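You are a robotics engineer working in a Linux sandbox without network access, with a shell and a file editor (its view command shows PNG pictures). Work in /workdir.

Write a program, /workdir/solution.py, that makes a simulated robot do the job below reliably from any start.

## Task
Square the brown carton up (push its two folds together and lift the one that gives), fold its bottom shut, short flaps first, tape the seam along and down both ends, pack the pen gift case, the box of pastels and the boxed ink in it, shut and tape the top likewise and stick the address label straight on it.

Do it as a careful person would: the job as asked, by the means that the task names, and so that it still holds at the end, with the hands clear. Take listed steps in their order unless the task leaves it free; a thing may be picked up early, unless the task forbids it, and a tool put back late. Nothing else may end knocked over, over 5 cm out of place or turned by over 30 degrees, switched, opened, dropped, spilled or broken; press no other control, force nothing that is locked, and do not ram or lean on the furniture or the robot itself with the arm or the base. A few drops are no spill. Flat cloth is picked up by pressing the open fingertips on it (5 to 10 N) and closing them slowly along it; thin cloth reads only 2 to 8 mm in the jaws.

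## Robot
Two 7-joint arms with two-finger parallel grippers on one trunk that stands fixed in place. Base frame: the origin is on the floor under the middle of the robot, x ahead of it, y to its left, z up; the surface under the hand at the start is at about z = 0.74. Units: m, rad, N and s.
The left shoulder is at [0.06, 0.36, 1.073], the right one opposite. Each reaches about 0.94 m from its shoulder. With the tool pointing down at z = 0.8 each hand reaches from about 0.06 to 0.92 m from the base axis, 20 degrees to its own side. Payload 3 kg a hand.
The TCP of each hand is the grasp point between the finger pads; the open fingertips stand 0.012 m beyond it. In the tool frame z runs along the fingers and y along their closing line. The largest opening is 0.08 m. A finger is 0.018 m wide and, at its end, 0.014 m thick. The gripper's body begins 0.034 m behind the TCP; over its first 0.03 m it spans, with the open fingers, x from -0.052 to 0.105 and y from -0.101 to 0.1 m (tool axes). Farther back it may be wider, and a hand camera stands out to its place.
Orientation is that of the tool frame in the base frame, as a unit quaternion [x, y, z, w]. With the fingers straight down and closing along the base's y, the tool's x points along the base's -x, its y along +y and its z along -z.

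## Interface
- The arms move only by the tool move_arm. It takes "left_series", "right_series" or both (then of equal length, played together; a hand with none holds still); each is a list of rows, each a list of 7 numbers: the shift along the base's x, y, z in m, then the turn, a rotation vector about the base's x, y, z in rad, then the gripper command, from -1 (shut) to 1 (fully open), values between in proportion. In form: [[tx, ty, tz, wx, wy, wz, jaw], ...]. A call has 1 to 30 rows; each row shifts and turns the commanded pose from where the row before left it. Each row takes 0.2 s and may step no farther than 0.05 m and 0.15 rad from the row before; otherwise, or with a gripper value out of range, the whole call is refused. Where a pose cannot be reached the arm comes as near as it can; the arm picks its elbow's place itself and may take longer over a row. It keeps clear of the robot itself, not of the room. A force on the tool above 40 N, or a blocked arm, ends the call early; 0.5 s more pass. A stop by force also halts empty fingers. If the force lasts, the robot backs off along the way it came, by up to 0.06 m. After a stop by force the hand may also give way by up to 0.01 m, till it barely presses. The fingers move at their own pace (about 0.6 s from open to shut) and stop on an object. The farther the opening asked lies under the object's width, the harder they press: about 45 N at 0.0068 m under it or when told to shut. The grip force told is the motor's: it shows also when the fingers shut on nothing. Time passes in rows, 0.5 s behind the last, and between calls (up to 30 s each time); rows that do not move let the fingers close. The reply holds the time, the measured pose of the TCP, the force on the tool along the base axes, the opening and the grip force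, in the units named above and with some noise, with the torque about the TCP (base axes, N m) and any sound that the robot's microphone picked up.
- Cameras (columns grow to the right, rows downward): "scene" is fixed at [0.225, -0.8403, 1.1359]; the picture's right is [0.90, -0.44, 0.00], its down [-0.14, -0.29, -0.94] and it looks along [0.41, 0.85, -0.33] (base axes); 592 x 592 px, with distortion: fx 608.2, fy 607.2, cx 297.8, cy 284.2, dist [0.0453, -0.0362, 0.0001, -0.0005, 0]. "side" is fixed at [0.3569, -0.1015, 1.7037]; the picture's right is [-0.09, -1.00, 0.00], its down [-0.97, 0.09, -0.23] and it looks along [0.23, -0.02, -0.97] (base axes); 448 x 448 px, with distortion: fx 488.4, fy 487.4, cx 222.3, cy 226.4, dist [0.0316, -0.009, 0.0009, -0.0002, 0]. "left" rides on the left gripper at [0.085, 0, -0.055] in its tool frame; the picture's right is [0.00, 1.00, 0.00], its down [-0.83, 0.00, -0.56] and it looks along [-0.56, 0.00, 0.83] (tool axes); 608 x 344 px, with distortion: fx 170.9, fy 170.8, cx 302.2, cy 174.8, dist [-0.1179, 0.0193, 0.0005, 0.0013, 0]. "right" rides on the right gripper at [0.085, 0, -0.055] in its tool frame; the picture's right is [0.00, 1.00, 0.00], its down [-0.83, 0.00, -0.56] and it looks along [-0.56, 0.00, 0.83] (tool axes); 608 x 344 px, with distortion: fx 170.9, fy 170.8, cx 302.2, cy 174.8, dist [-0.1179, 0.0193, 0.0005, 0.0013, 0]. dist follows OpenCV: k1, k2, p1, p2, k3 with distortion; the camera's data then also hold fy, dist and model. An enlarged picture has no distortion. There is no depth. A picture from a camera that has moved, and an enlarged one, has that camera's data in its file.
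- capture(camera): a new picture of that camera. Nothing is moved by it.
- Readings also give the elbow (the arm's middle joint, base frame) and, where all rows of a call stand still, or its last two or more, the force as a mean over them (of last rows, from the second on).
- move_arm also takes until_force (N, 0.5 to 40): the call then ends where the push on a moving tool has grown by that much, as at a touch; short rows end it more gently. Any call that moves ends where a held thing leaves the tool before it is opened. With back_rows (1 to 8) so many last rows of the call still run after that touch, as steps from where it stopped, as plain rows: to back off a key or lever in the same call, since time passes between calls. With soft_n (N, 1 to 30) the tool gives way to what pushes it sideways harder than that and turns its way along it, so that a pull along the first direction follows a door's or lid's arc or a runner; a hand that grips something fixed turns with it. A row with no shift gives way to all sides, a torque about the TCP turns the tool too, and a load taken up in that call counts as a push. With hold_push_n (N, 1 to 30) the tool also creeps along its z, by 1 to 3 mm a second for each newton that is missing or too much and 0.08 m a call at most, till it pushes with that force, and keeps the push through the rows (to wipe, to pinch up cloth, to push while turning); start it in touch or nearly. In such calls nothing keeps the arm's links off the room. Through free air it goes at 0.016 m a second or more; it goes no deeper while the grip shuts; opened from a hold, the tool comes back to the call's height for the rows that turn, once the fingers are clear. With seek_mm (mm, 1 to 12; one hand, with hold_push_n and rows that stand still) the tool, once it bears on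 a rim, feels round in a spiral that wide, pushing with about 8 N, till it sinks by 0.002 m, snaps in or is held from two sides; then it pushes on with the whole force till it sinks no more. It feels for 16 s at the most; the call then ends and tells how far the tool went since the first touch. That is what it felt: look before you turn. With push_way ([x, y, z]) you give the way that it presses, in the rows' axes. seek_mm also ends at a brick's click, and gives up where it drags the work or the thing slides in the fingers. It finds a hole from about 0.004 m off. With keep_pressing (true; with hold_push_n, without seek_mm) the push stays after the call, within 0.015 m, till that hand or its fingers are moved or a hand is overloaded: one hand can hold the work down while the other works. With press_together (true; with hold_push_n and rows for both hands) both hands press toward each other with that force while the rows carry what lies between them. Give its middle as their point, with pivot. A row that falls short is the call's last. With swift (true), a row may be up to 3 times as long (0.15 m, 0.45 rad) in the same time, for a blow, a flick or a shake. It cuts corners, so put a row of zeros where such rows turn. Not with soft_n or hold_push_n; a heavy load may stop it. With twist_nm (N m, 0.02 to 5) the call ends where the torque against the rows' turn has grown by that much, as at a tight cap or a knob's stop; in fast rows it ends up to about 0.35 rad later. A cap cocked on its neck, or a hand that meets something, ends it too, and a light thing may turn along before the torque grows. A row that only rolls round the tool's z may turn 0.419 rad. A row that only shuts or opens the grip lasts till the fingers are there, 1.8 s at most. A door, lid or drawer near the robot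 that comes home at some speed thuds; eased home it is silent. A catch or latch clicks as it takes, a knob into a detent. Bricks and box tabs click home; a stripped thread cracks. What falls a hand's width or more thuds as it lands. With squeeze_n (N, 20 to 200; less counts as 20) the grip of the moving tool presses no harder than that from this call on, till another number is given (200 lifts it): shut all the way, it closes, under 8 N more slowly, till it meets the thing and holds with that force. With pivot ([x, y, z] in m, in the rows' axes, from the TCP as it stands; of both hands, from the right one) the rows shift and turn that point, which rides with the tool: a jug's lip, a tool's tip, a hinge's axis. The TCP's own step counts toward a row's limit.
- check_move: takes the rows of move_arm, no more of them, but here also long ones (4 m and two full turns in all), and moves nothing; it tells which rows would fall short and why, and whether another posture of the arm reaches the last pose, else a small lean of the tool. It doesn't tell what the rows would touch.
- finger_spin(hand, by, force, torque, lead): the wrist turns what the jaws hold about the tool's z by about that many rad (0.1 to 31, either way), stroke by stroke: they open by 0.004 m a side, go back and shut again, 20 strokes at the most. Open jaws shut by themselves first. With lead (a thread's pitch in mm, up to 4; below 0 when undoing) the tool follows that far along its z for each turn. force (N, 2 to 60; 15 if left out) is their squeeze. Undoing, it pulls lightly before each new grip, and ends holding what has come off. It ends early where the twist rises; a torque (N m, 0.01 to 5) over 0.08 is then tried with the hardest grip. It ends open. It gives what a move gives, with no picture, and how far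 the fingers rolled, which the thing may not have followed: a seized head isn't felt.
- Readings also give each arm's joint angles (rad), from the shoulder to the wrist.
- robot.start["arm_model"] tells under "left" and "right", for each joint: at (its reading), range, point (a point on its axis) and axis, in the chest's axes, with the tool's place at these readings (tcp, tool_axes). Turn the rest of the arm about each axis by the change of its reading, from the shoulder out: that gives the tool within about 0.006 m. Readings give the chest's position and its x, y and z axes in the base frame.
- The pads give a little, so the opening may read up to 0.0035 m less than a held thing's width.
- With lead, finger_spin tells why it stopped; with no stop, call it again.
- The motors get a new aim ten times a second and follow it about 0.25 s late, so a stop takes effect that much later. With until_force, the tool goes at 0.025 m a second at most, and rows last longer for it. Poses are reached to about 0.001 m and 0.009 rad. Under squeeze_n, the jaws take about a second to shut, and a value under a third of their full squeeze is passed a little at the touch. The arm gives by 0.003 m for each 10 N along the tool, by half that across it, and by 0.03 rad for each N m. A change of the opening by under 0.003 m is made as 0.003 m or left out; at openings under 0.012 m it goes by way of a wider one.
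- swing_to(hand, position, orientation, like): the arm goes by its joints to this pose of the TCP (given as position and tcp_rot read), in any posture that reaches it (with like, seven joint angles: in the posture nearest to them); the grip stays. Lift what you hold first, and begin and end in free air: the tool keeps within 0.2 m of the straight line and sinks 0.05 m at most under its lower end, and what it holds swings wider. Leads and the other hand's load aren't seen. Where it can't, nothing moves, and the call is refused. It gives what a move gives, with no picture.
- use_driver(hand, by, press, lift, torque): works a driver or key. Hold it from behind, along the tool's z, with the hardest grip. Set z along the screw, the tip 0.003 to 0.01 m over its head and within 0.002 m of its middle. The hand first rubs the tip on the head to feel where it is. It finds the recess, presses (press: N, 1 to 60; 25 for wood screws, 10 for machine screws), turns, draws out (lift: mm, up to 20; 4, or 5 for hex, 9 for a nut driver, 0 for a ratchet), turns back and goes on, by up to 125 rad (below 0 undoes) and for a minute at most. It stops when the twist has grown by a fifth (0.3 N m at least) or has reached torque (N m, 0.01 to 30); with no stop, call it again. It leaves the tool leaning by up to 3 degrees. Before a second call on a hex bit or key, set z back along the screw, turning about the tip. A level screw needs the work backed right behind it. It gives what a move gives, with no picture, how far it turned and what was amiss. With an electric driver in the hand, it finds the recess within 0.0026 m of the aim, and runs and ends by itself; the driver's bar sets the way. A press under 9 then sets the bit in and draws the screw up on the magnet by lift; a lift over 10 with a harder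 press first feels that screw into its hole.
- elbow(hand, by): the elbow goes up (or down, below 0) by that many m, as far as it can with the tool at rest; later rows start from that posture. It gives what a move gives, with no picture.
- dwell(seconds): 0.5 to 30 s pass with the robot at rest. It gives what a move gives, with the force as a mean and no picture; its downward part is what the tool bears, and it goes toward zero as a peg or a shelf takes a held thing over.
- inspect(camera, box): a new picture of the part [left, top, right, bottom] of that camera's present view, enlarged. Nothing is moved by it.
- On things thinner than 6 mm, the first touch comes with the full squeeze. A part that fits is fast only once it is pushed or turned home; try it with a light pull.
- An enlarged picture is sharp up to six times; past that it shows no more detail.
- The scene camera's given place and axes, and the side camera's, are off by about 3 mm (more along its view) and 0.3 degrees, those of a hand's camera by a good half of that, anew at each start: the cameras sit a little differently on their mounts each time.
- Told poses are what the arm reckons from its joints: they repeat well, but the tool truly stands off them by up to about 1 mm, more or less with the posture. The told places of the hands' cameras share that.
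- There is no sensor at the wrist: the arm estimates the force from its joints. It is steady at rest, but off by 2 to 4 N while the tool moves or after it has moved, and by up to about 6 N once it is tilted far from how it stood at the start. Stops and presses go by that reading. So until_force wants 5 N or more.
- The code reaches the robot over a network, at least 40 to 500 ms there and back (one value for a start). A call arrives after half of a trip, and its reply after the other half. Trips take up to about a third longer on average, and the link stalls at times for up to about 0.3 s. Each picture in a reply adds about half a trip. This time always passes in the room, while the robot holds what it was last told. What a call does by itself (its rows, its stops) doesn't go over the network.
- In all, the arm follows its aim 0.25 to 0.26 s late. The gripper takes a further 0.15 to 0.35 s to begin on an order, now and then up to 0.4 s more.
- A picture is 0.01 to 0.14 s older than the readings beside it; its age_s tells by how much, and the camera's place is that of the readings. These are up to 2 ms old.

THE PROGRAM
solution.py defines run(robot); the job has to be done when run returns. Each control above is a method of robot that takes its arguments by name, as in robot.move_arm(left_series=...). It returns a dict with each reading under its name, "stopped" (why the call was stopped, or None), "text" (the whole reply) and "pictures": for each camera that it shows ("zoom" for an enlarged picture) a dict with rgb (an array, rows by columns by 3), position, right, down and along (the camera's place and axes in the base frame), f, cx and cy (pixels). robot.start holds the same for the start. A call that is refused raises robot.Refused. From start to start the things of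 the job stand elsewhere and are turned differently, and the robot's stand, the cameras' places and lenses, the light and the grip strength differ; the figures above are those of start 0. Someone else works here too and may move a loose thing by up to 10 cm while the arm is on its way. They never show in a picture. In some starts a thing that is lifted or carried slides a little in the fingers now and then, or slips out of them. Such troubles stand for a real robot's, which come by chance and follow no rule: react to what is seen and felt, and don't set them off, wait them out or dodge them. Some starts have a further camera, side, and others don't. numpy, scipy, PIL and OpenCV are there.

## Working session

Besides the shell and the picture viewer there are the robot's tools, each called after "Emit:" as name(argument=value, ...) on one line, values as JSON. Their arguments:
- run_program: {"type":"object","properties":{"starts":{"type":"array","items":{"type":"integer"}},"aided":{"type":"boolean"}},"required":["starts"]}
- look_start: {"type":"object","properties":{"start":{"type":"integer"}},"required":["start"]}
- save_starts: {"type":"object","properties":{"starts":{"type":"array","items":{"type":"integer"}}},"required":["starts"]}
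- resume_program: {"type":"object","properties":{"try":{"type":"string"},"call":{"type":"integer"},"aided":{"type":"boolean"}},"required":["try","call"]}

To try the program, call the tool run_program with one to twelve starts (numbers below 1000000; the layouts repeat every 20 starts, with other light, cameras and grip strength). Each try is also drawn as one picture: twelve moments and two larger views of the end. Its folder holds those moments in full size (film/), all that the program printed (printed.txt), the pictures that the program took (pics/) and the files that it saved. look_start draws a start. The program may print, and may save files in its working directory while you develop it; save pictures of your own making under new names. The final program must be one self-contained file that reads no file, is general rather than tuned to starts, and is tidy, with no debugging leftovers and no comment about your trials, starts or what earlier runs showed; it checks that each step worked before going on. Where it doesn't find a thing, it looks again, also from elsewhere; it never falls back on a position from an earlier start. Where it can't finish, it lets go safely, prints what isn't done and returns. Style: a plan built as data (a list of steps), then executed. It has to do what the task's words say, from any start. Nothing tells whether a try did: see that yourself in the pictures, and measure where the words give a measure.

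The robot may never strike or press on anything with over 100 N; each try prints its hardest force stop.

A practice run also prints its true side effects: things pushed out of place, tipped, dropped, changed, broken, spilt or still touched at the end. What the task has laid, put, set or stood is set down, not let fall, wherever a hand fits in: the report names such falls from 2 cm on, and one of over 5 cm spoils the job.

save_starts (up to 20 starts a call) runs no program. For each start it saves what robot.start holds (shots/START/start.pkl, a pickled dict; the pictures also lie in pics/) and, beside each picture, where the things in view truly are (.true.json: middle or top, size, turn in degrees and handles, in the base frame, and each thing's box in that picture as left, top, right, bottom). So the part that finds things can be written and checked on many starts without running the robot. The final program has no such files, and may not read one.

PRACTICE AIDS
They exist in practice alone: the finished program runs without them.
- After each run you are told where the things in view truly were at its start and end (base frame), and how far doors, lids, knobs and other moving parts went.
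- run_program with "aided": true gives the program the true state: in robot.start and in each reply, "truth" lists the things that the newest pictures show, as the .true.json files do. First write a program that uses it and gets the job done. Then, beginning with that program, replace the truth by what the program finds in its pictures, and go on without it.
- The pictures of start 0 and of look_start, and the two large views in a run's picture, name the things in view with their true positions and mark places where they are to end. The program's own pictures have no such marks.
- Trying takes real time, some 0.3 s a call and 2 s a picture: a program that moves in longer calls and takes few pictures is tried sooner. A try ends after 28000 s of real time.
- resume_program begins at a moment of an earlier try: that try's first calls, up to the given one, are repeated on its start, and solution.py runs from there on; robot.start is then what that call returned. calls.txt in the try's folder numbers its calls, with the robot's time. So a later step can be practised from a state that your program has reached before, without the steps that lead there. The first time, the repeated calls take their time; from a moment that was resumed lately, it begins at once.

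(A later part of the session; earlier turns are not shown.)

```bash
cd /workdir && cat src/a_base* src/c_motion*
```

```text
"""Square up a flat carton, fold and tape its bottom, pack it, tape its top and label it.

The job is a list of steps (PLAN, at the end of this file). Each step looks with the hand
cameras, fits a model of the thing to its outline, moves, and checks what came of it.
Lengths are in metres and angles in degrees unless a name says otherwise.
"""
import re
from collections import namedtuple
from itertools import permutations, product

import cv2
import numpy as np
from scipy.spatial.transform import Rotation

# ---------------------------------------------------------------- sizes

TABLE = 0.74                                # height of the table top
BOARD = 0.0032                              # thickness of the card
LENGTH, WIDTH, FLAP = 0.21, 0.14, 0.07      # of the carton, inside
HALF_L, HALF_W = LENGTH / 2 + BOARD, WIDTH / 2 + BOARD
LONG_HINGE, SHORT_HINGE = 0.048, 0.0445     # from the carton's middle to the flaps' creases
SHUT_END, OPEN_END = LONG_HINGE + BOARD / 2, LONG_HINGE + FLAP
FLAT_HALF = (LENGTH + WIDTH) / 2
GOODS = {"pen case": (0.155, 0.042, 0.026), "pastels": (0.092, 0.052, 0.024), "ink": (0.048, 0.048, 0.052)}
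FEEDER = (0.118, 0.12, 0.075)
LABEL = (0.114, 0.076)
LEAFLET = (0.193, 0.42, 0.265)              # it leans back from its foot
FLAT, CARTON, GUN = "flat carton", "carton", "tape gun"
HANDS = ("left", "right")
SHOULDER = {"left": np.array([0.06, 0.36, 1.073]), "right": np.array([0.06, -0.36, 1.073])}
SHOULDER_RADIUS, COLUMN_RADIUS = 0.13, 0.072  # of a shoulder's housing, and of the column under it
WRIST_RADIUS = 0.077
UPPER_ARM, FOREARM, FOREARM_CRANK = 0.327, 0.393, 12
X, Y, Z = np.eye(3)


class Trouble(Exception):
    """A step did not do what it should."""


class OutOfReach(Trouble):
    """An arm has stopped short of its pose."""


def require(holds, trouble):
    if not holds:
        raise Trouble(trouble)


# ---------------------------------------------------------------- geometry

Pose = namedtuple("Pose", "p R width", defaults=(None, None))  # of a hand; None keeps the value


def vec(*values):
    return np.array(values, float)


def cos(angle):
    return np.cos(np.radians(angle))


def sin(angle):
    return np.sin(np.radians(angle))


def bearing(way):
    return np.degrees(np.arctan2(way[1], way[0]))


def nearest(angle, reference, period=360):
    """The equivalent of an angle that lies nearest to the reference."""
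    return angle + period * round((reference - angle) / period)


def turn(axis, angle):
    return Rotation.from_rotvec(axis * np.radians(angle)).as_matrix()


def tool(fingers, camera):
    """The tool's axes from the way the fingers point and the side the camera is on."""
    return np.stack([camera, np.cross(fingers, camera), fingers], 1)


def down(camera_bearing):
    return tool(-Z, vec(cos(camera_bearing), sin(camera_bearing), 0))


def touching(point, R, offset, width=None):
    """The pose that brings a point of the hand (offset, tool axes) to a point in space."""
    return Pose(point - R @ vec(*offset), R, width)


def shifted(pose, shift):
    return pose._replace(p=pose.p + shift)


class Spot(namedtuple("Spot", "x y yaw")):
    """A frame on the table top. Things and hand poses are described in such frames."""

    @property
    def R(self):
        return turn(Z, self.yaw)

    def world(self, points):
        return np.asarray(points) @ self.R.T + (self.x, self.y, TABLE)

    def local(self, points):
        return (np.asarray(points) - (self.x, self.y, TABLE)) @ self.R

    def pose(self, pose):
        return Pose(self.world(pose.p), None if pose.R is None else self.R @ pose.R, pose.width)

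    def inside(self, pose):
        return Pose(self.local(pose.p), self.R.T @ pose.R, pose.width)

    def moved(self, along=0.0, across=0.0, yaw=0.0):
        return Spot(*self.world([along, across, 0])[:2], self.yaw + yaw)

    def toward(self, other, share):
        return Spot(*(np.array(self) + share * (np.array(other) - np.array(self))))

    def distance(self, other):
        return np.hypot(self.x - other.x, self.y - other.y)


def quad(corner, side_a, side_b):
    return np.array([corner, corner + side_a, corner + side_a + side_b, corner + side_b])


def block(low, high):
    """The faces of a box with these opposite corners."""
    low, sides = vec(*low), np.diag(vec(*high) - vec(*low))
    return np.array([quad(low + far * sides[i], sides[i - 1], sides[i - 2]) for i in range(3) for far in (0, 1)])


def standing(size):
    return block((-size[0] / 2, -size[1] / 2, 0), (size[0] / 2, size[1] / 2, size[2]))


def disc(middle, radius):
    rim = [vec(*middle) + radius * vec(cos(a), sin(a), 0) for a in np.arange(0, 361, 22.5)]
    return np.array([[vec(*middle), *rim[i:i + 3]] for i in range(0, 16, 2)])


def carton_faces(upper, lower, skew=90):
    """The carton's outer faces about its middle, length along x.

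    upper and lower give the flaps' angles (0 open, 90 shut) on the walls at -y, +y, -x and +x.
    """
    across, outward = vec(cos(skew), sin(skew), 0), vec(sin(skew), -cos(skew), 0)
    walls = [(-WIDTH / 2 * across, -Y, X * LENGTH, LONG_HINGE), (WIDTH / 2 * across, Y, X * LENGTH, LONG_HINGE),
             (-LENGTH / 2 * X, -outward, across * WIDTH, SHORT_HINGE), (LENGTH / 2 * X, outward, across * WIDTH, SHORT_HINGE)]
    faces = []
    for (middle, out, side, hinge), *angles in zip(walls, upper, lower):
        whole = side * (1 + 2 * BOARD / np.linalg.norm(side))
        faces.append(quad(middle + BOARD * out - whole / 2 - LONG_HINGE * Z, whole, 2 * LONG_HINGE * Z))
        for end, angle in zip((Z, -Z), angles):
            crease = middle + hinge * end + BOARD / 2 * (out + cos(angle) * out + sin(angle) * end)
            faces.append(quad(crease - side / 2, side, FLAP * (cos(angle) * end - sin(angle) * out)))
    return np.array(faces)


def depth(faces):
    return -faces[..., 2].min()


def resting(faces):
    return faces + depth(faces) * Z


OPEN, SHUT = (0, 0, 0, 0), (90, 90, 90, 90)
SPLAYED, FOLDED, AJAR = -80, 87, 45         # flaps bent out, short ones bent in, long ones bent in
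MOUTH = block((0.008 - LENGTH / 2, 0.008 - WIDTH / 2, 0), (LENGTH / 2 - 0.008, WIDTH / 2 - 0.008, 2 * SHUT_END))[-1:]
FLAT_FACES = block((-FLAT_HALF - 0.001, -OPEN_END, 0.001), (FLAT_HALF + 0.001, OPEN_END, 0.008))


class Shape(namedtuple("Shape", "attitude upper lower skew", defaults=(90,))):
    """How the carton stands (a rotation vector), the angles of its flaps and the angle between its walls."""

    def centred(self, skew=90):
        return carton_faces(self.upper, self.lower, skew) @ Rotation.from_rotvec(self.attitude, degrees=True).as_matrix().T

    def faces(self, skew=90):
        return resting(self.centred(skew))

    @property
    def middle(self):
        return depth(self.centred())

    def flaps(self, long, short):
        return self._replace(upper=(long, long, short, short))


LYING = Shape((90, 0, 0), OPEN, OPEN)
RISING = [LYING._replace(skew=skew) for skew in (1, 15, 45, 80)]
BOTTOM_UP = Shape((0, 0, 0), OPEN, OPEN)
ON_END = Shape((0, 90, 0), SHUT, OPEN)
UPRIGHT = Shape((0, 0, 0), OPEN, SHUT)
SEALED = Shape((0, 0, 0), SHUT, SHUT)

# The tape gun, in a frame on its handle: x toward the roller, y toward the blade.
GUN_HEIGHT = 0.029                          # of the handle's axis when the gun lies on the table
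GUN_ROLLER = vec(0.234, -0.039, 0)
GUN_GRIP = Pose(vec(0.055, 0, 0), turn(Y, -14) @ tool(-Z, -X))
GUN_HANDLE = ((-0.056, -0.011, 0.017), (0.071, 0.011, 0.044))
GUN_HUB = vec(0.1305, 0.026, 0.0535)
GUN_BLUE = np.concatenate([block(*GUN_HANDLE), disc(GUN_HUB, 0.037)])
GUN_BALLS = np.array([*[(x, 0, 0, 0.018) for x in np.linspace(-0.042, 0.07, 5)], (0.13, 0.026, 0, 0.056),
                      (0.19, -0.005, 0, 0.028), (0.234, -0.039, 0.012, 0.015), (0.234, -0.039, -0.012, 0.015)])


# ---------------------------------------------------------------- motion

BASE = Spot(0, 0, 0)
TRAVEL, LOW_TRAVEL = 0.34, 0.26             # heights of a hand on its way
HOVER = 0.08                                # from this far over a thing a hand comes down with care
SIDES = {"left": -1, "right": 1}
PARKED = {"left": Pose(vec(0.42, 0.25, TRAVEL), down(160), 0.08), "right": Pose(vec(0.42, -0.56, TRAVEL), down(200), 0.08)}
MIDDLE_BEARING = {"left": 90, "right": 225}  # of the camera, in the wrist's range
# The hands point down or at each other. They change over in one place; of each posture, the tool's axes and the joints (rad) there.
CHANGING_PLACE = {"left": vec(0.48, -0.05, TRAVEL), "right": vec(0.48, -0.49, TRAVEL)}
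POSTURES = {"down": {"left": (down(140), [0.65, 0.11, 0.13, 1.91, -0.02, 1.13, 0.09]),
                     "right": (down(220), [-0.14, -0.34, -0.15, 2.4, -0.06, 1.07, -0.95])},
            "level": {"left": (tool(-Y, Z), [0.42, 0.1, 0.1, 2.35, 1.96, 1.22, 0.64]),
                      "right": (tool(Y, Z), [-0.36, 0.29, -0.41, 2.05, 1.06, 2.16, 0.61])}}
HAND_BALLS = np.array([*[(0, y, -0.055, 0.021) for y in np.linspace(-0.083, 0.083, 8)],
                       *[(0, y, -0.088, 0.028) for y in np.linspace(-0.076, 0.076, 6)],
                       (-0.04, 0, -0.068, 0.02), (0.055, 0, -0.07, 0.02), (0.093, 0, -0.072, 0.023),
                       (0, 0, -0.145, 0.047), (0, 0, -0.185, 0.052), (0, 0, -0.22, 0.052), (0, 0, -0.258, 0.056)])


def hand_balls(pose):
    """The hand as balls: x, y, z and radius."""
    fingers = [(0, side * (pose.width / 2 + 0.8 * r), z, r) for side in (-1, 1) for z, r in ((0.004, 0.009), (-0.011, 0.011), (-0.027, 0.014))]
    balls = np.vstack([fingers, HAND_BALLS])
    return np.c_[balls[:, :3] @ pose.R.T + pose.p, balls[:, 3]]


def wrists(hand, spot, poses):
    """Where the forearm ends in each of these poses."""
    fingers = np.array([pose.R[:, 2] for pose in poses]) @ spot.R.T
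    behind = spot.world([pose.p for pose in poses]) - 0.21 * fingers
    aside = np.cross(fingers, np.cross(SHOULDER[hand] - behind, fingers))
    return behind + 0.088 * aside / np.linalg.norm(aside, axis=1, keepdims=True)


def reach_margin(hand, spot, poses):
    """How far these poses are from stretching the arm, or from folding it up fully."""
    span = np.linalg.norm(wrists(hand, spot, poses) - SHOULDER[hand], axis=1)
    return min(0.718 - span.max(), span.min() - 0.2)


def wrist_bend(hand, spot, pose):
    """How far a hand that points down is bent in from the line of its forearm, with the elbow up."""
    way, fingers = wrists(hand, spot, [pose])[0] - SHOULDER[hand], spot.R @ pose.R[:, 2]
    span, out = np.linalg.norm(way), np.linalg.norm(way[:2])
    at_wrist = np.degrees(np.arccos(min((FOREARM ** 2 + span ** 2 - UPPER_ARM ** 2) / (2 * FOREARM * span), 1)))
    return bearing((out, way[2])) - at_wrist - FOREARM_CRANK - bearing((fingers[:2] @ way[:2] / out, fingers[2]))


def shoulder_room(balls):
    """The least distance between balls and the right arm's shoulder and column."""
    away = balls[:, :3] - SHOULDER["right"]
    gaps = np.minimum(np.linalg.norm(away, axis=1) - SHOULDER_RADIUS, np.linalg.norm(away[:, :2], axis=1) - COLUMN_RADIUS)
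    return (gaps - balls[:, 3]).min()


def raised(hand, pose, height):
    """A pose of the base frame at that height, drawn toward the shoulder as far as the arm's length demands."""
    pose, shoulder = pose._replace(p=np.r_[pose.p[:2], height]), np.r_[SHOULDER[hand][:2], height]
    nearer = (shifted(pose, share * (shoulder - pose.p)) for share in np.arange(0, 0.4, 0.01))
    return next((near for near in nearer if reach_margin(hand, BASE, [near]) > 0.015), pose)


def pair(pose_of, *case):
    """The poses of both hands, from a function of a hand's side."""
    return {hand: pose_of(side, *case) for hand, side in SIDES.items()}


def both(pose_of, *cases):
    """The ways of both hands, through each of these cases."""
    return {hand: [pose_of(side, *case) for case in cases] for hand, side in SIDES.items()}


def rotation_between(start, end):
    return Rotation.from_matrix(end @ start.T).as_rotvec()


class Body:
    """The robot, moved by hand poses that are given in a frame on the table."""

    def __init__(self, robot):
        self.robot, self.readings = robot, robot.start
        self.aim = {hand: self.pose(hand) for hand in HANDS}
        self.posture = "down"
        self.heard = ""
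        self.moves = 0

    def call(self, control, **arguments):
        reply = getattr(self.robot, control)(**arguments)
        self.heard += str(reply.get("heard") or "")
        if "left_position" in reply:
            self.readings = reply
            self.moves += 1
        return reply

    def pose(self, hand):
        R = Rotation.from_quat(self.readings[hand + "_tcp_rot"]).as_matrix()
        return Pose(vec(*self.readings[hand + "_position"]), R, self.opening(hand))

    def opening(self, hand):
        return float(self.readings[hand + "_opening"])

    def force(self, hand, frame=BASE):
        return vec(*self.readings[hand + "_contact_force"]) @ frame.R

    def aimed(self, hand, frame=BASE):
        return frame.inside(self.aim[hand])

    def settle(self):
        """Take the poses that the hands have as their aims."""
        self.aim = {hand: self.pose(hand)._replace(width=aim.width) for hand, aim in self.aim.items()}

    def rows(self, ways, step, swing):
        """Cut the ways into rows of move_arm, each with the poses that it leads to."""
        now, rows = dict(self.aim), []
        for leg in range(max(map(len, ways.values()))):
            goals = {hand: Pose(*(old if new is None else new for old, new in zip(now[hand], way[min(leg, len(way) - 1)])))
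                     for hand, way in ways.items()}
            changes = {hand: np.r_[goal.p - now[hand].p, rotation_between(now[hand].R, goal.R)] for hand, goal in goals.items()}
            count = int(max(max(np.linalg.norm(c[:3]) / step, np.degrees(np.linalg.norm(c[3:])) / swing) for c in changes.values()) + 0.999)
            for _ in range(max(count, 1)):
                row = {hand: change / max(count, 1) for hand, change in changes.items()}
                now = {**now, **{hand: Pose(now[hand].p + part[:3], Rotation.from_rotvec(part[3:]).as_matrix() @ now[hand].R, goals[hand].width)
                                 for hand, part in row.items()}}
                rows.append(({hand: [*part.tolist(), min(float(now[hand].width) / 0.04 - 1, 1.0)] for hand, part in row.items()}, now))
        return rows

    def move(self, frame, step=0.03, swing=7, left=None, right=None, jolted=False, **options):
        """Move through one pose or a list of them. True if a touch that was asked for ended the move.

        A slow move goes on after one jolt, such as that of card which slips under a hand.
        """
        ways = {hand: [frame.pose(pose) for pose in (way if isinstance(way, list) else [way])]
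                for hand, way in zip(HANDS, (left, right)) if way is not None}
        rows = self.rows(ways, step, swing)
        for first in range(0, len(rows), 30):
            part = rows[first:first + 30]
            reply = self.call("move_arm", **{hand + "_series": [row[hand] for row, _ in part] for hand in ways}, **options)
            self.aim = part[-1][1]
            short = [line for line in reply["text"].splitlines() if "out of reach" in line]
            if short or reply["stopped"]:
                self.settle()
                if short:
                    raise OutOfReach(short[0])
                jolt = re.search(r"row (\d+).*passed its limit", reply["stopped"])
                if jolt and step <= 0.01 and not jolted and "until_force" not in options:
                    rest = {hand: [BASE.inside(poses[hand]) for _, poses in rows[first + int(jolt[1]) - 1:]] for hand in HANDS}
                    return self.move(BASE, step, swing, **rest, jolted=True, **options)
                require("as much as was asked" in reply["stopped"], reply["stopped"])
                return True
        return False

    def shift(self, hand, by, step=0.03, **options):
        return self.move(BASE, step, **{hand: shifted(self.aimed(hand), by)}, **options)

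    def grip(self, hand, width, **options):
        """Open or shut the fingers; gives the opening."""
        self.move(BASE, **{hand: [self.aimed(hand)._replace(width=width)] * (7 if width == 0 else 4)}, **options)
        return self.opening(hand)

    def holds(self, hand):
        return self.aim[hand].width == 0 and self.opening(hand) > 0.012

    def lower(self, frame, force=10, **poses):
        """Go to poses that should be free."""
        require(not self.move(frame, 0.008, **poses, until_force=force), "something is in the hand's way")

    def reach_under(self, frame, way):
        """Move the left hand; the right elbow gives way where it has to."""
        for _ in range(3):
            try:
                return self.move(frame, left=way)
            except OutOfReach:
                self.call("elbow", hand="right", by=-0.04)
        return self.move(frame, left=way)

    def wait(self, seconds):
        self.call("dwell", seconds=seconds)

    def rise(self, height=TRAVEL):
        self.settle()
        low = {hand: self.aimed(hand) for hand in HANDS if self.aimed(hand).p[2] < height - 0.02}
        if low:
            self.move(BASE, 0.04, **{hand: [shifted(pose, max(0.15 - pose.p[2], 0) * Z), raised(hand, pose, height)] for hand, pose in low.items()})

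    def travel(self, frame, height=TRAVEL, step=0.045, **goals):
        """Bring hands that point more or less down up, round by the way the wrists allow, and over their goals."""
        self.rise(height)
        self.take_posture("down")
        starts, goals = {hand: self.aimed(hand) for hand in HANDS}, {hand: BASE.inside(frame.pose(goal)) for hand, goal in goals.items()}
        ends = {hand: raised(hand, goals[hand], max(height, goals[hand].p[2])).p if hand in goals else starts[hand].p for hand in HANDS}
        closing = np.linalg.norm(ends["left"] - ends["right"]) < min(0.36, np.linalg.norm(starts["left"].p - starts["right"].p))
        crowded = np.linalg.norm(starts["left"].p - starts["right"].p) < 0.3
        ways = {}
        for hand, goal in goals.items():
            start = starts[hand]
            first, last = (nearest(bearing(pose.R[:, 0]), MIDDLE_BEARING[hand]) for pose in (start, goal))
            halfway = down((first + last) / 2) if abs(last - first) > 90 else Rotation.from_matrix([start.R, goal.R]).mean().as_matrix()
            shares = (0, 0, 1) if closing else (1, 1, 1) if crowded else (0.5, 1, 1)
            ways[hand] = [Pose(start.p + shares[0] * (ends[hand] - start.p), start.R, goal.width)] if crowded and not closing else []
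            ways[hand] += [Pose(start.p + share * (ends[hand] - start.p), R, goal.width) for share, R in zip(shares, (halfway, goal.R, goal.R))]
        self.move(BASE, step, 8.4, **ways)

    def travel_alone(self, frame, hand, goal, height=TRAVEL):
        """Bring one hand over its goal, and the other out of its way."""
        self.travel(BASE, height, **{**PARKED, hand: BASE.inside(frame.pose(goal))})

    def take_posture(self, posture):
        if posture != self.posture:
            self.swing(posture)

    def swing(self, posture):
        """Bring both arms into a posture by their joints, however they have wound up."""
        places = {hand: Pose(CHANGING_PLACE[hand], R, 0.08) for hand, (R, _) in POSTURES[self.posture].items()}
        if self.posture == "down":
            self.travel(BASE, **places)
        else:
            self.move(BASE, 0.04, **places)
        self.posture = posture
        for hand, (R, joints) in POSTURES[posture].items():
            self.call("swing_to", hand=hand, position=BASE.world(CHANGING_PLACE[hand]).tolist(),
                      orientation=Rotation.from_matrix(R).as_quat().tolist(), like=joints)
        self.settle()
```

```bash
cd /workdir && sed -n 1,330p src/g_job.py
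```

```text
# ---------------------------------------------------------------- taping

GUN_SQUEEZE = 30                            # N
Place = namedtuple("Place", "along up lean twist", defaults=(0,))


class Strip:
    """One strip of tape: up the far end, along the seam toward the robot and down the near end.

    A place of the gun gives where its roller is (mm from the middle of the carton's top), how the gun leans
    and how far the hand is twisted on the handle. A weak grip gives way before the roller presses hard
    enough for the tape to stick; twisted, it bears more.
    """
    TOP = 9                                 # mm: the roller's height when it presses on the top
    ANCHOR = -33                            # mm: where the tape is first pressed on, clear of the other strip
    LEG = -43                               # mm: how far down the ends it is rolled

    def __init__(self, body, carton):
        self.body, self.frame, self.shape = body, carton.spot, carton.shape
        self.twist = np.interp(body.readings["right_grasp_force"], (20, GUN_SQUEEZE), (15, 4))
        self.slid = 0.0                     # mm: how far the handle has slid through the fingers

    def pose(self, along, up, lean, twist=0):
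        pose = gun_at(self.shape, (along + self.slid * sin(lean)) / 1000, (up + self.slid * cos(lean)) / 1000, lean)
        return pose._replace(R=pose.R @ turn(Z, -twist))

    def roll(self, *places, step=0.004, swing=3.4):
        """Move the gun through places. Gives what was heard on the way."""
        self.body.heard = ""
        self.body.move(self.frame, step, swing, right=[self.pose(*place) for place in places])
        return self.body.heard

    def feel(self, places, reading, growth):
        """Step the gun through places till a reading has grown by that much. Gives that place."""
        before = []
        for place in places:
            self.roll(place)
            if before and reading() - np.median(before[:4]) > growth:
                return place
            before.append(reading())
        raise Trouble("the gun's roller meets nothing")

    def feel_wall(self, alongs, up, lean):
        """The wall's push on the roller prises the fingers a little apart."""
        return self.feel([Place(along, up, lean) for along in alongs], lambda: self.body.opening("right"), 0.00015).along

    def flaps(self, along, up, angle=90):
        return astride_flaps(self.shape, angle, along, up)

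    def hold_down(self, along):
        for up in np.arange(-0.001, -0.014, -0.0015):
            self.body.move(self.frame, 0.004, left=self.flaps(along, up))
            if self.body.force("left")[2] > 16:
                return
        raise Trouble("the flaps are not under the fingers")

    def approach(self):
        body, frame = self.body, self.frame
        body.travel(frame, left=BESIDE_GUN)
        body.move(frame, 0.018, 4.6, right=[gun_beside(self.shape), self.pose(-137, 100, -8), self.pose(-137, self.ANCHOR, -8)])
        body.reach_under(frame, [self.flaps(0.04, 0.05, 35), self.flaps(0.04, 0.015, 35)])
        body.move(frame, 0.008, left=[self.flaps(0.04, 0, angle) for angle in range(35, 91, 11)])
        self.hold_down(0.04)

    def up_far_end(self):
        wall = self.feel_wall(np.arange(-124, -90, 2.5), self.ANCHOR, -8)
        for up in (self.ANCHOR, self.LEG):
            self.roll((wall, up, -8, -self.twist))
        heard = self.roll((wall, -4, -8, -self.twist), (wall, -4, -8), (wall, 14, -8), (wall + 3, 28, -8), (-95, 34, -5))
        require("rip" in heard, "the tape has not stuck to the far end")

    def along_seam(self):
        body, top = self.body, self.TOP
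        self.slid = self.feel([Place(-95, up, -5) for up in range(32, -3, -2)], lambda: body.force("right")[2], 5).up - top
        self.roll((-85, top, -2))
        body.move(self.frame, 0.02, left=[self.flaps(0.04, 0.03), shifted(self.flaps(0.04, 0.08), -0.15 * Y)])
        heard = self.roll((-40, top, 3), (0, top, 6), (50, top, 12), (95, top, 20), (100, top - 5, 50), step=0.008, swing=2.6)
        require("rip" in heard, "no tape came off the roll")

    def down_near_end(self):
        body, top, twist = self.body, self.TOP, 0.8 * self.twist
        body.move(self.frame, 0.02, left=[self.flaps(-0.065, 0.08), self.flaps(-0.065, 0.01)])
        self.hold_down(-0.065)
        self.roll((100, top - 7, 68), (107, top - 8, 68), (112, 16, 68), (126, 5, 68))
        wall = self.feel_wall(np.arange(126, 96, -2.5), -10, 68)
        self.roll((wall, -10, 68, twist), (wall, self.LEG, 68, twist))
        for lean in range(43, 22, -4):
            if "snap" in self.roll((wall + (68 - lean) / 4, self.LEG, lean, twist), step=0.008, swing=5):
                return self.roll((wall + 22, self.LEG, lean), (wall + 20, 40, 32), step=0.01, swing=5)
        raise Trouble("the tape is not cut")

    def withdraw(self):
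        """The left hand makes way; then the gun goes up and aside."""
        body, frame = self.body, self.frame
        body.move(frame, 0.02, left=[shifted(body.aimed("left", frame), 0.06 * Z), BESIDE_GUN])
        hand = body.aimed("right", frame)
        low = gun_balls(gun_beside(self.shape))[-1, 2] - gun_balls(hand)[-1, 2]
        body.move(frame, 0.02, 4.6, right=[shifted(hand, max(low - 0.02, 0) * Z), gun_beside(self.shape)])

    def lay(self):
        for part in (self.approach, self.up_far_end, self.along_seam, self.down_near_end, self.withdraw):
            part()


# ---------------------------------------------------------------- the job

class Job:
    """What is known of the table, and the steps of the job."""

    def __init__(self, robot):
        self.body = Body(robot)
        self.eyes = Eyes(self.body)
        self.room = self.carton = None
        self.working = self.squaring = None
        self.gun_spots = {}
        self.taken_from = None

    # ---- looking

    def finder(self, name):
        table = self.room.table
        if name == FLAT:
            return lambda views: find_flat(views, table)
        if name == GUN:
            return lambda views: find_gun(views, table)
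        gun = self.room.loose[GUN].spot.moved(*GUN_HUB[:2])     # it has the colours of two goods
        return lambda views: find_good(views, name, lambda point: table.supports(point) and Spot(*point, 0).distance(gun) > 0.2)

    def find(self, name):
        """Look for a loose thing again."""
        spot = self.room.loose[name].spot
        stations, hands = (AROUND, HANDS) if name == FLAT else (CLOSE, ("right" if name == GUN else "left",))
        self.room.loose[name] = self.eyes.search(name, self.finder(name), spot.moved(0.07 * (name == GUN)), stations, hands)
        return self.room.loose[name]

    def hover(self, name, hand, pose, spot):
        """Bring a hand over a pose in a loose thing's frame and look once more. Gives that frame."""
        above = shifted(pose, HOVER * Z)
        self.body.travel_alone(spot, hand, above, LOW_TRAVEL)
        self.body.move(spot, 0.04, **{hand: above})
        seen = self.finder(name)([self.eyes.view(hand)])
        if not seen:
            return spot
        self.room.loose[name] = seen
        now = seen.spot._replace(yaw=nearest(seen.spot.yaw, spot.yaw, symmetry(seen)))
        require(now.distance(spot) < 0.02 and abs(now.yaw - spot.yaw) < 20, f"the {name} is not where it was")
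        return now

    def observe(self, *shapes):
        """Find the squared carton. True if it has the first of these shapes rather than another."""
        near = self.carton.spot
        self.carton = self.eyes.search(CARTON, lambda views: find_carton(views, shapes, near), near, AROUND)
        return self.carton.shape == shapes[0]

    def survey(self):
        def search(what, finder):
            return self.eyes.search(what, finder, Spot(0.42, -0.17, 0), WIDE)

        table = search("table", find_table)
        flat = search(FLAT, lambda views: find_flat(views, table))
        leaflet = search("leaflet", lambda views: find_leaflet(views, table, flat.spot))
        label = search("label", lambda views: find_label(views, FEEDER[2], table.supports))
        self.room = Room(table, leaflet, label)
        self.room.loose[FLAT] = flat
        for name in (GUN, *GOODS):
            self.room.loose[name] = search(name, self.finder(name))
        self.eyes.calibrate(flat.spot)

    # ---- making room

    def slide(self, holds, way):
        """From over a thing at the first spot, take hold of it and slide it through the others."""
        body, start, pinch = self.body, way[0], holds[0].pinch
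        poses = {hold.hand: hold.pose for hold in holds}

        def above(height):
            return {hand: shifted(pose, height * Z) for hand, pose in poses.items()}

        body.move(start, 0.04, **above(HOVER))
        body.lower(start, **above(0 if pinch else 0.008))
        for hand, deep in above(-0.007).items():
            if pinch:
                require(body.grip(hand, 0.0, squeeze_n=20) > 0.002, "the fingers shut on nothing")
            else:
                require(body.move(start, 0.003, **{hand: deep}, until_force=7), "the fingers met nothing")
        held = {hand: shifted(body.aimed(hand, start), (0 if pinch else -0.0025) * Z) for hand in poses}
        body.move(BASE, 0.008, 2.5, **{hand: [BASE.inside(spot.pose(pose)) for spot in (start, *way)] for hand, pose in held.items()})
        if pinch:
            body.grip(holds[0].hand, holds[0].pose.width)
        body.move(BASE, **{hand: shifted(body.aimed(hand), 0.06 * Z) for hand in poses})

    def clear_away(self, busy, carton, wanted):
        """Slide the loose things that lack room."""
        room = self.room
        for _, name, way, hold in room.clearing(busy, carton, wanted):
            self.slide([hold], [self.hover(name, hold.hand, hold.pose, way[0]), *way[1:]])
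            if name == GUN:
                self.gun_spots.setdefault("home", room.loose[GUN].spot)
            room.loose[name] = room.loose[name]._replace(spot=way[-1])
            require(self.find(name).spot.distance(way[-1]) < MARGIN, f"the {name} did not slide along")

    def make_room(self):
        room, squaring, working = self.room, squaring_sweep(), working_sweep()
        for name in (*GOODS, GUN):
            self.find(name)
        self.working = room.working_spot(working, self.gun_spots.get("home", room.loose[GUN].spot))
        self.squaring = room.squaring_spot(squaring, self.working)
        drag = room.drag_way(room.loose[FLAT].spot, self.squaring.moved(FLAT_HALF))
        busy = np.vstack([placed(self.squaring, squaring.low), placed(self.working, working.low), *(placed(spot, FLAT_BALLS) for spot in drag)])
        self.clear_away(busy, self.working, SCANT)
        self.gun_spots["aside"] = room.loose[GUN].spot

    def place_flat(self):
        goal = self.squaring.moved(FLAT_HALF)
        for _ in range(3):
            flat = self.find(FLAT).spot
            if flat.distance(goal) < 0.012 and abs(nearest(flat.yaw - goal.yaw, 0)) < 4:
                return
            way = [flat, *self.room.drag_way(flat, goal)]
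            holds = self.room.drag_holds(way)
            self.body.travel(flat, **{hold.hand: hold.pose for hold in holds})
            self.slide(holds, way)
            self.room.loose[FLAT] = Thing(goal)
        raise Trouble("the flat carton does not come to its place")

    # ---- squaring

    def lift_fold(self, frame):
        """Push the two folds together and lift the right one till the creases give."""
        body = self.body
        body.travel(frame, **pair(beside_fold, 0.016, 0.1))
        body.move(frame, 0.04, **pair(beside_fold, 0.016, 0.04))
        body.lower(frame, left=beside_fold(-1, 0.016, 0.006), right=beside_fold(1, 0.016, 0.0035))
        body.shift("left", -0.012 * Z, 0.002, until_force=6)
        left, right = body.aimed("left", frame), beside_fold(1, 0.002, 0.0035)
        body.move(frame, 0.003, left=shifted(left, 0.014 * X), right=right)
        require((body.force("right", frame) - body.force("left", frame))[0] > 12, "the folds are not between the hands")

        def lifted(angle, eased):
            return shifted(right, arc(angle) - arc(2) + eased * X)

        body.move(frame, 0.002, right=lifted(12, 0))
        body.move(frame, 0.003, left=shifted(left, 0.009 * X), right=lifted(12, 0.005))
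        body.move(frame, 0.008, right=[*(lifted(angle, 0.005) for angle in (18, 24, 30, 35)),
                                       *(lifted(angle, 0.009) for angle in (28, 22, 15)), lifted(15, 0.03)])

    def flank_folds(self, frame, angle):
        """Bring the hands to the folds of a carton that has risen part of the way."""
        def beside(gap, up):
            return {"left": backstop(angle, vec(-gap, 0, 0.007 + up)), "right": fold_on_fingers(angle, 0.02, 0.01 + up)}

        self.body.travel(frame, **beside(0.02, 0.1))
        self.body.move(frame, 0.04, **beside(0.02, 0.04))
        self.body.lower(frame, **beside(0.02, 0))
        self.body.move(frame, 0.003, **beside(BOARD, 0))

    def raise_walls(self, frame, start):
        """Push the lifted fold on from that angle till the walls stand, and past that, so that they spring back to square."""
        body = self.body
        body.move(frame, 0.01, right=[fold_on_fingers(start, 0.02, 0.01), fold_on_fingers(start, 0.008)])
        if start < 25:
            require(body.move(frame, 0.003, right=fold_on_fingers(start, -0.02), until_force=7), "the fold has not come up")
            frame = frame.moved((body.aimed("right", frame).p - fold_on_fingers(start).p)[0])
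        left = body.aimed("left", frame)
        point, angles = left.p + left.R @ BACKSTOP, [angle for angle in (15, 20, 26, 32, 38, 44, 50, 56, 60, 64, 70, 76, 81, 86) if angle > start]
        slides = np.interp(angles, (44, 64), (0, np.clip(frame.local(self.squaring.world(SLIDE * X))[0], 0, SLIDE)))
        body.move(frame, 0.003, right=fold_on_fingers(start, -0.006))
        body.move(frame, 0.007, left=[backstop(angle, point + slide * X) for angle, slide in zip(angles, slides)],
                  right=[fold_on_fingers(angle, slide - 0.005) for angle, slide in zip(angles, slides)])
        frame = frame.moved(slides[-1])
        self.carton = self.carton._replace(spot=frame.moved(LENGTH / 2))
        body.move(frame, 0.003, right=fold_under_hand(86, -0.004))
        require(body.force("right")[2] > 8, "the walls have not come up")
        body.move(frame, 0.005, left=shifted(backstop(86, point), -0.02 * X))
        body.move(frame, 0.02, left=[shifted(backstop(86, point), vec(-back, 0, up)) for back, up in ((0.04, 0.12), (0.2, 0.2))])
        body.move(frame, 0.008, 3.4, right=[fold_under_hand(angle, np.interp(angle, (97, 115), (-0.004, -0.001))) for angle in range(92, 123, 6)])
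        hand = body.aimed("right", frame)
        body.move(frame, 0.003, right=[shifted(hand, arc(angle) - arc(125)) for angle in (130, 135, 140, 145)], until_force=10)
        body.wait(5)
        hand = shifted(body.aimed("right", frame), -arc(135) - 0.001 * Z)
        body.move(frame, 0.008, right=[shifted(hand, arc(angle)) for angle in (130, 124, 118, 112, 106, 100, 95, 90)])
        body.shift("right", 0.01 * Z, 0.003)
        body.move(frame, 0.02, right=[shifted(hand, arc(90) + vec(0.01, 0, 0.03)), shifted(hand, arc(90) + vec(0.1, 0, 0.09))._replace(R=down(0))])

    def square_up(self):
        if self.carton:
            self.observe(*RISING)
        else:
            self.place_flat()
        carton = self.carton or Carton(self.room.loose[FLAT].spot, LYING, 0, (0, 0))
        frame = carton.spot.moved(-(LENGTH + arc(carton.skew)[0]) / 2)
        if carton.skew < 18:
            self.lift_fold(frame)
            self.carton = carton._replace(skew=LIFTED)
        else:
            self.flank_folds(frame, carton.skew)
        self.raise_walls(frame, min(self.carton.skew, 85))
        self.observe(LYING)
        require(abs(self.carton.skew - 90) < 10, "the carton is not square")
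        del self.room.loose[FLAT]

    # ---- turning and folding

    def turn_between_hands(self, quarter):
        body, frame = self.body, self.carton.spot
        body.take_posture("level")
        body.move(frame, 0.04, **pair(level_lookout, quarter))
        body.move(frame, **both(clamp, (quarter, 0.03, 0, 0.08), (quarter, 0.018, 0, 0.02)))
        body.move(frame, 0.015, **pair(clamp, quarter, 0.012))
        require(body.move(frame, 0.002, **pair(clamp, quarter, -0.01), until_force=6), "the carton is not between the hands")
        gap = np.mean([side * (body.aimed(hand, frame).p - clamp(side, quarter, 0).p) @ quarter.axis for hand, side in SIDES.items()]) - 0.0027
        body.move(frame, 0.002, **pair(clamp, quarter, gap))
        body.move(frame, 0.005, **pair(clamp, quarter, gap, 0, 0.02))
        body.move(frame, 0.02, 6.3, **both(clamp, *[(quarter, gap, share, 0.02) for share in np.linspace(0, 1, 19)[1:]]))
        body.move(frame, 0.004, **pair(clamp, quarter, gap, 1))
        self.carton = self.carton._replace(spot=frame.moved(yaw=quarter.swing))
        body.move(frame, 0.005, **pair(clamp, quarter, 0.02, 1))
        body.move(frame, **pair(clamp, quarter, 0.035, 1, 0.08))
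        body.move(frame, **pair(level_lookout, quarter))

    def quarter_turn(self, quarter):
        if not self.observe(quarter.after, quarter.before):
            self.turn_between_hands(quarter)
            require(self.observe(quarter.after, quarter.before), "the carton has not turned over")

    def bring_in_line(self, shape):
        """Slide the carton by a long flap till its seam points at the right shoulder."""
        for _ in range(3):
```

```bash
cd /workdir && sed -n 330,640p src/g_job.py
```

```text
        for _ in range(3):
            self.observe(shape)
            spot = self.carton.spot._replace(yaw=nearest(self.carton.spot.yaw, self.working.yaw + 20, 180))
            self.carton = self.carton._replace(spot=spot)
            if spot.distance(self.working) < 0.012 and abs(spot.yaw - self.working.yaw) < 4:
                return
            self.body.travel_alone(spot, "right", on_flap(shape).pose)
            self.slide([on_flap(shape)], [spot.toward(self.working, share) for share in np.linspace(0, 1, 6)])
            self.carton = self.carton._replace(spot=self.working)
        raise Trouble("the carton does not come to its place")

    def fold_short_flaps(self, shape, beyond, seconds):
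        """Fold them in beyond the level and hold them there, so that they spring back to it."""
        self.observe(shape)
        body, frame = self.body, self.carton.spot

        def flaps(angles):
            return both(on_short_flap, *[(shape, angle) for angle in angles])

        body.travel(frame, **pair(on_short_flap, shape, -15, 0.08))
        body.move(frame, 0.04, **pair(on_short_flap, shape, -15, 0.05))
        body.lower(frame, **pair(on_short_flap, shape, -12))
        body.move(frame, 0.01, **flaps(range(0, 127, 7)))
        body.move(frame, 0.002, **flaps(np.linspace(130, beyond, 5)), until_force=10)
        body.wait(seconds)
        body.move(frame, 0.015, **both(on_short_flap, *[(shape, angle) for angle in range(135, 70, -12)], (shape, 70, 0.1)))
        require(self.observe(shape.flaps(shape.upper[0], FOLDED), shape), "the short flaps do not stay in")

    def fold_long_flaps(self, shape):
        self.observe(shape)
        body, frame = self.body, self.carton.spot
        start, away = shape.upper[0] - 15, 0.024 * (shape.upper[0] < 0)
        body.travel(frame, **pair(on_long_flap, shape, start, 0.14, away))
        body.move(frame, 0.03, **pair(on_long_flap, shape, start, 0.05, away))
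        body.lower(frame, **pair(on_long_flap, shape, start, 0, away))
        body.move(frame, 0.007, 2.9, **both(on_long_flap, *[(shape, angle) for angle in range(start, 91, 5)]))
        body.wait(8)
        body.move(frame, 0.015, **both(on_long_flap, *[(shape, angle) for angle in range(80, 29, -10)], (shape, 20, 0.06), (shape, 0, 0.08)))
        require(self.observe(shape.flaps(AJAR, FOLDED), shape) and min(self.carton.long) > 25, "the long flaps do not stay in")

    def splay_long_flaps(self):
        """Bend them outward, so that a hand can reach into the carton."""
        self.observe(UPRIGHT)
        body, frame = self.body, self.carton.spot

        def flaps(angles):
            return both(on_long_flap, *[(UPRIGHT, angle, 0, 0, True) for angle in angles])

        body.travel(frame, **pair(on_long_flap, UPRIGHT, 14, 0.08, 0, True))
        body.move(frame, 0.04, **pair(on_long_flap, UPRIGHT, 14, 0.04, 0, True))
        body.lower(frame, **pair(on_long_flap, UPRIGHT, 14, 0, 0, True))
        body.move(frame, 0.008, **flaps(np.linspace(8, -132, 20)))
        body.wait(3)
        body.move(frame, 0.012, **flaps(np.linspace(-122, -30, 6)))
        require(self.observe(UPRIGHT.flaps(SPLAYED, 0), UPRIGHT), "the long flaps do not stay out")

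    # ---- taping

    def take_gun(self):
        body = self.body
        spot = self.hover(GUN, "right", on_gun(), self.find(GUN).spot)
        body.lower(spot, right=[on_gun(0.04, back=0.01), on_gun()])
        require(0.018 < body.grip("right", 0.0, squeeze_n=GUN_SQUEEZE) < 0.027, "the gun's handle is not in the fingers")
        self.gun_spots.setdefault("home", spot)
        body.move(spot, 0.006, right=on_gun(0.02, 0.0))
        body.move(spot, 0.015, right=on_gun(0.1, 0.0))
        body.move(BASE, 0.02, right=carrying_gun(spot, self.room.table))

    def lay_gun_down(self, where):
        body, spot = self.body, gun_place(self.gun_spots[where], self.carton.spot)
        body.move(BASE, 0.02, 4.6, right=carrying_gun(spot, self.room.table))
        body.move(spot, 0.02, right=on_gun(0.1, 0.0))
        body.lower(spot, 20, right=on_gun(0.012, 0.0))
        body.move(spot, 0.003, right=on_gun(-0.008, 0.0), until_force=6)
        body.grip("right", on_gun().width)
        body.shift("right", 0.08 * Z)
        self.room.loose[GUN] = Thing(spot)
        body.swing("down")

    def put_gun_back(self):
        def at_home():
            home, lies = (spot.moved(*GUN_HUB[:2]) for spot in (self.gun_spots["home"], self.find(GUN).spot))
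            return lies.distance(home) < 0.04 and abs(nearest(lies.yaw - home.yaw, 0)) < 8

        if not self.body.holds("right"):
            if at_home():
                return
            self.take_gun()
        self.lay_gun_down("home")
        require(at_home(), "the gun is not in its place")

    def is_taped(self, shape):
        self.observe(shape.flaps(90, 90))
        views = self.eyes.views
        for place in OVER_ENDS:
            shown = tape_shows(views, self.carton)
            if shown.any() and not shown.all():
                views = views + self.eyes.look_from(self.carton.spot, pair(over_end, shape, *place))
        return tape_shows(views, self.carton).all()

    def tape(self, shape, where):
        """Tape the seam and both ends, and lay the gun down there."""
        if self.body.holds("right"):
            self.lay_gun_down(where)
        if not self.is_taped(shape):
            self.observe(shape.flaps(AJAR, FOLDED))
            self.take_gun()
            Strip(self.body, self.carton).lay()
            self.lay_gun_down(where)
            require(self.is_taped(shape), "the tape does not lie along the seam and down both ends")

    # ---- packing

    def take_good(self, name):
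        body, room = self.body, self.room
        for other in reversed(GOODS):
            if other in room.loose:
                self.find(other)
        self.clear_away(placed(self.carton.spot, face_balls(UPRIGHT.faces())), self.carton.spot, 0.002)
        good = room.loose[name]
        pose = on_good(name, good.size)
        spot = self.hover(name, "left", pose, room.grasp(name, good, self.carton.spot)[0])
        try:
            body.lower(spot, left=pose)
        except Trouble:
            room.vain.append(spot)
            raise
        require(abs(vec(*good.size[1:]) - body.grip("left", 0.0, squeeze_n=20)).min() < 0.008, f"the {name} is not in the fingers")
        self.taken_from = spot.pose(pose)
        body.shift("left", 0.03 * Z, 0.01)

    def put_in(self, name):
        body, frame, pose = self.body, self.carton.spot, in_carton(name)
        body.travel(frame, LOW_TRAVEL, 0.02, left=pose)
        body.move(frame, 0.015, left=[shifted(pose, 0.1 * Z), shifted(pose, 0.03 * Z)])
        body.move(frame, 0.005, left=pose, until_force=8)
        require(body.holds("left"), f"the {name} has left the fingers")
        body.grip("left", body.opening("left") + 0.007)
        body.shift("left", 0.03 * Z, 0.008)

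    def pack(self, name):
        def inside(views):
            return filled(views, self.carton.spot.world(MOUTH), PACKED_COLOUR[name]) > 0.02

        if not self.body.holds("left"):
            self.observe(UPRIGHT.flaps(SPLAYED, 0))
            self.room.loose[CARTON] = Thing(self.carton.spot)
            if not (self.taken_from and inside(self.eyes.views)):
                self.take_good(name)
        if self.body.holds("left"):
            self.put_in(name)
        self.eyes.search(f"{name} in the carton", inside, self.carton.spot, AROUND)
        del self.room.loose[name]
        self.taken_from = None

    # ---- labelling

    def make_room_for_label(self):
        """Push the carton away from the robot, if the left wrist would come too near the right shoulder."""
        self.observe(SEALED)
        body, frame, sweep = self.body, self.carton.spot, Sweep(LAYING + LEAVING, faces=[SEALED.faces()])
        push = max(LABEL_PUSHES, key=lambda by: min(self.room.margin_at(sweep, frame.moved(-by)), MARGIN))
        if push:
            body.travel_alone(frame, "right", at_near_end(0.012), LOW_TRAVEL)
            body.move(frame, right=at_near_end(0.012, 0.045))
            body.lower(frame, right=at_near_end(0.012))
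            body.move(frame, 0.005, right=[at_near_end(-push)] * 3 + [at_near_end(0.012 - push)])
            self.carton = self.carton._replace(spot=frame.moved(-push))
            body.swing("down")

    def label_on_feeder(self, views):
        return find_label(views, FEEDER[2], lambda point: Spot(*point, 0).distance(self.room.label) < 0.13)

    def take_label(self):
        body, frame = self.body, self.eyes.search("label", self.label_on_feeder, self.room.label, CLOSE, ("left",))
        body.travel(frame, LOW_TRAVEL, left=at_feeder(-0.11, 0.12, 0.04))
        body.move(frame, left=[at_feeder(-0.11, 0.12, 0.04), at_feeder(-0.1, 0.011, 0.04)])
        body.lower(frame, left=at_feeder(-0.053, 0.011, 0.04))
        body.grip("left", 0.024)
        body.move(frame, 0.004, left=at_feeder(-0.053, 0.021, 0.024))
        body.grip("left", 0.0, squeeze_n=200)
        body.move(frame, 0.004, left=[at_feeder(-0.05, 0.028), at_feeder(-0.043, 0.065)])
        body.move(frame, 0.008, left=at_feeder(-0.05, 0.13))

    def lay_label(self):
        body, frame = self.body, self.carton.spot
        body.travel(frame, LOW_TRAVEL, 0.02, left=LAYING[0])
        body.move(frame, 0.015, left=LAYING[0])
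        body.move(frame, 0.004, left=LAYING)
        body.grip("left", 0.008)
        body.move(frame, 0.004, left=LEAVING)
        body.move(frame, 0.015, left=laying_label(0.06, 0.14, 90, 0.008))

    def label_on_carton(self, views):
        return find_label(views, 2 * SHUT_END, lambda point: Spot(*point, 0).distance(self.carton.spot) < 0.08, PAPER_ON_CARD)

    def stick_label(self):
        self.observe(SEALED)
        if not self.label_on_carton(self.eyes.views):
            self.take_label()
            self.lay_label()
        self.eyes.search("label on the carton", self.label_on_carton, self.carton.spot, AROUND)

    def press_label(self):
        body, carton = self.body, self.carton.spot
        label = self.eyes.search("label on the carton", self.label_on_carton, carton, AROUND)
        frame = label._replace(yaw=nearest(label.yaw, carton.yaw, 180))
        body.travel_alone(frame, "left", dabbing(0, 0.03))
        for along in (0, -0.022, -0.044, 0.022, 0.044):
            body.move(frame, 0.04, left=dabbing(along, 0.008))
            require(body.move(frame, 0.004, left=dabbing(along, -0.012), until_force=8), "the fingers do not meet the label")
            body.move(frame, left=dabbing(along, 0.008))
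        require(abs(frame.yaw - carton.yaw) < 8, "the label is askew")
        require((abs(carton.local(frame.world(label_faces(0)))) < (HALF_L, HALF_W, 1)).all(), "the label stands over an edge")

    # ---- ending, and troubles

    def stand_clear(self):
        self.body.travel(BASE, **PARKED)

    def back_off(self):
        """After a trouble, draw the empty hands back and raise both."""
        body = self.body
        body.settle()
        empty = [hand for hand in HANDS if not (body.holds(hand) and body.aimed(hand).p[2] > 0.06)]
        for hand in empty:
            if body.aim[hand].width < 0.01:
                body.grip(hand, min(body.opening(hand) + 0.02, 0.08))
        try:
            body.move(BASE, 0.01, **{hand: shifted(body.aimed(hand), -0.04 * (hand in empty) * body.aim[hand].R[:, 2]) for hand in HANDS})
        except Trouble:
            body.move(BASE, 0.01, **{hand: shifted(body.aimed(hand), vec(0.03, -0.03 * side, 0.02)) for hand, side in SIDES.items()})
        if body.holds("right") and body.aim["right"].R[2, 2] > -0.5:
            Strip(body, self.carton).withdraw()
        body.rise()

    def let_go(self):
        """Put back what the hands hold, and leave them clear."""
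        body = self.body
        if body.holds("left") and self.taken_from:
            pose = BASE.inside(self.taken_from)._replace(width=0.0)
            body.travel(BASE, left=pose)
            body.move(BASE, 0.02, left=shifted(pose, 0.03 * Z))
            body.move(BASE, 0.005, left=pose, until_force=6)
            body.grip("left", self.taken_from.width)
        if body.holds("right"):
            self.lay_gun_down("home")
        self.stand_clear()


Step = namedtuple("Step", "says do arguments", defaults=((),))
PLAN = [
    Step("look over the table", Job.survey),
    Step("make room", Job.make_room),
    Step("square the carton up", Job.square_up),
    Step("stand it bottom up", Job.quarter_turn, (STAND_UP,)),
    Step("bring it in line", Job.bring_in_line, (BOTTOM_UP,)),
    Step("fold the bottom's short flaps", Job.fold_short_flaps, (BOTTOM_UP, 160, 0.5)),
    Step("fold the bottom's long flaps", Job.fold_long_flaps, (BOTTOM_UP.flaps(0, FOLDED),)),
    Step("tape the bottom", Job.tape, (BOTTOM_UP, "aside")),
    Step("tip the carton on its end", Job.quarter_turn, (TIP_OVER,)),
    Step("set it upright", Job.quarter_turn, (SET_UPRIGHT,)),
    Step("bring it in line again", Job.bring_in_line, (UPRIGHT,)),
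    Step("open the top wide", Job.splay_long_flaps),
    *(Step(f"pack the {name}", Job.pack, (name,)) for name in GOODS),
    Step("fold the top's short flaps", Job.fold_short_flaps, (UPRIGHT.flaps(SPLAYED, 0), 146, 12)),
    Step("fold the top's long flaps", Job.fold_long_flaps, (UPRIGHT.flaps(SPLAYED, FOLDED),)),
    Step("tape the top", Job.tape, (UPRIGHT, "home")),
    Step("put the gun back", Job.put_gun_back),
    Step("make room for the labelling", Job.make_room_for_label),
    Step("stick the label on", Job.stick_label),
    Step("press the label down", Job.press_label),
    Step("take the hands away", Job.stand_clear),
]
ATTEMPTS = 5


def attempt(robot, says, action, *arguments):
    """True if the action went through; else its trouble is printed."""
    try:
        action(*arguments)
    except (Trouble, robot.Refused) as trouble:
        print(f"{says}: {trouble}")
        return False
    return True


def perform(robot, job, step):
    for _ in range(ATTEMPTS):
        if attempt(robot, step.says, step.do, job, *step.arguments):
            return True
        attempt(robot, "back off", job.back_off)
    return False


def run(robot):
    job = Job(robot)
    for index, step in enumerate(PLAN):
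        if not perform(robot, job, step):
            attempt(robot, "let go", job.let_go)
            print("Not done:", "; ".join(later.says for later in PLAN[index:]))
            return
    print("Done.")
```

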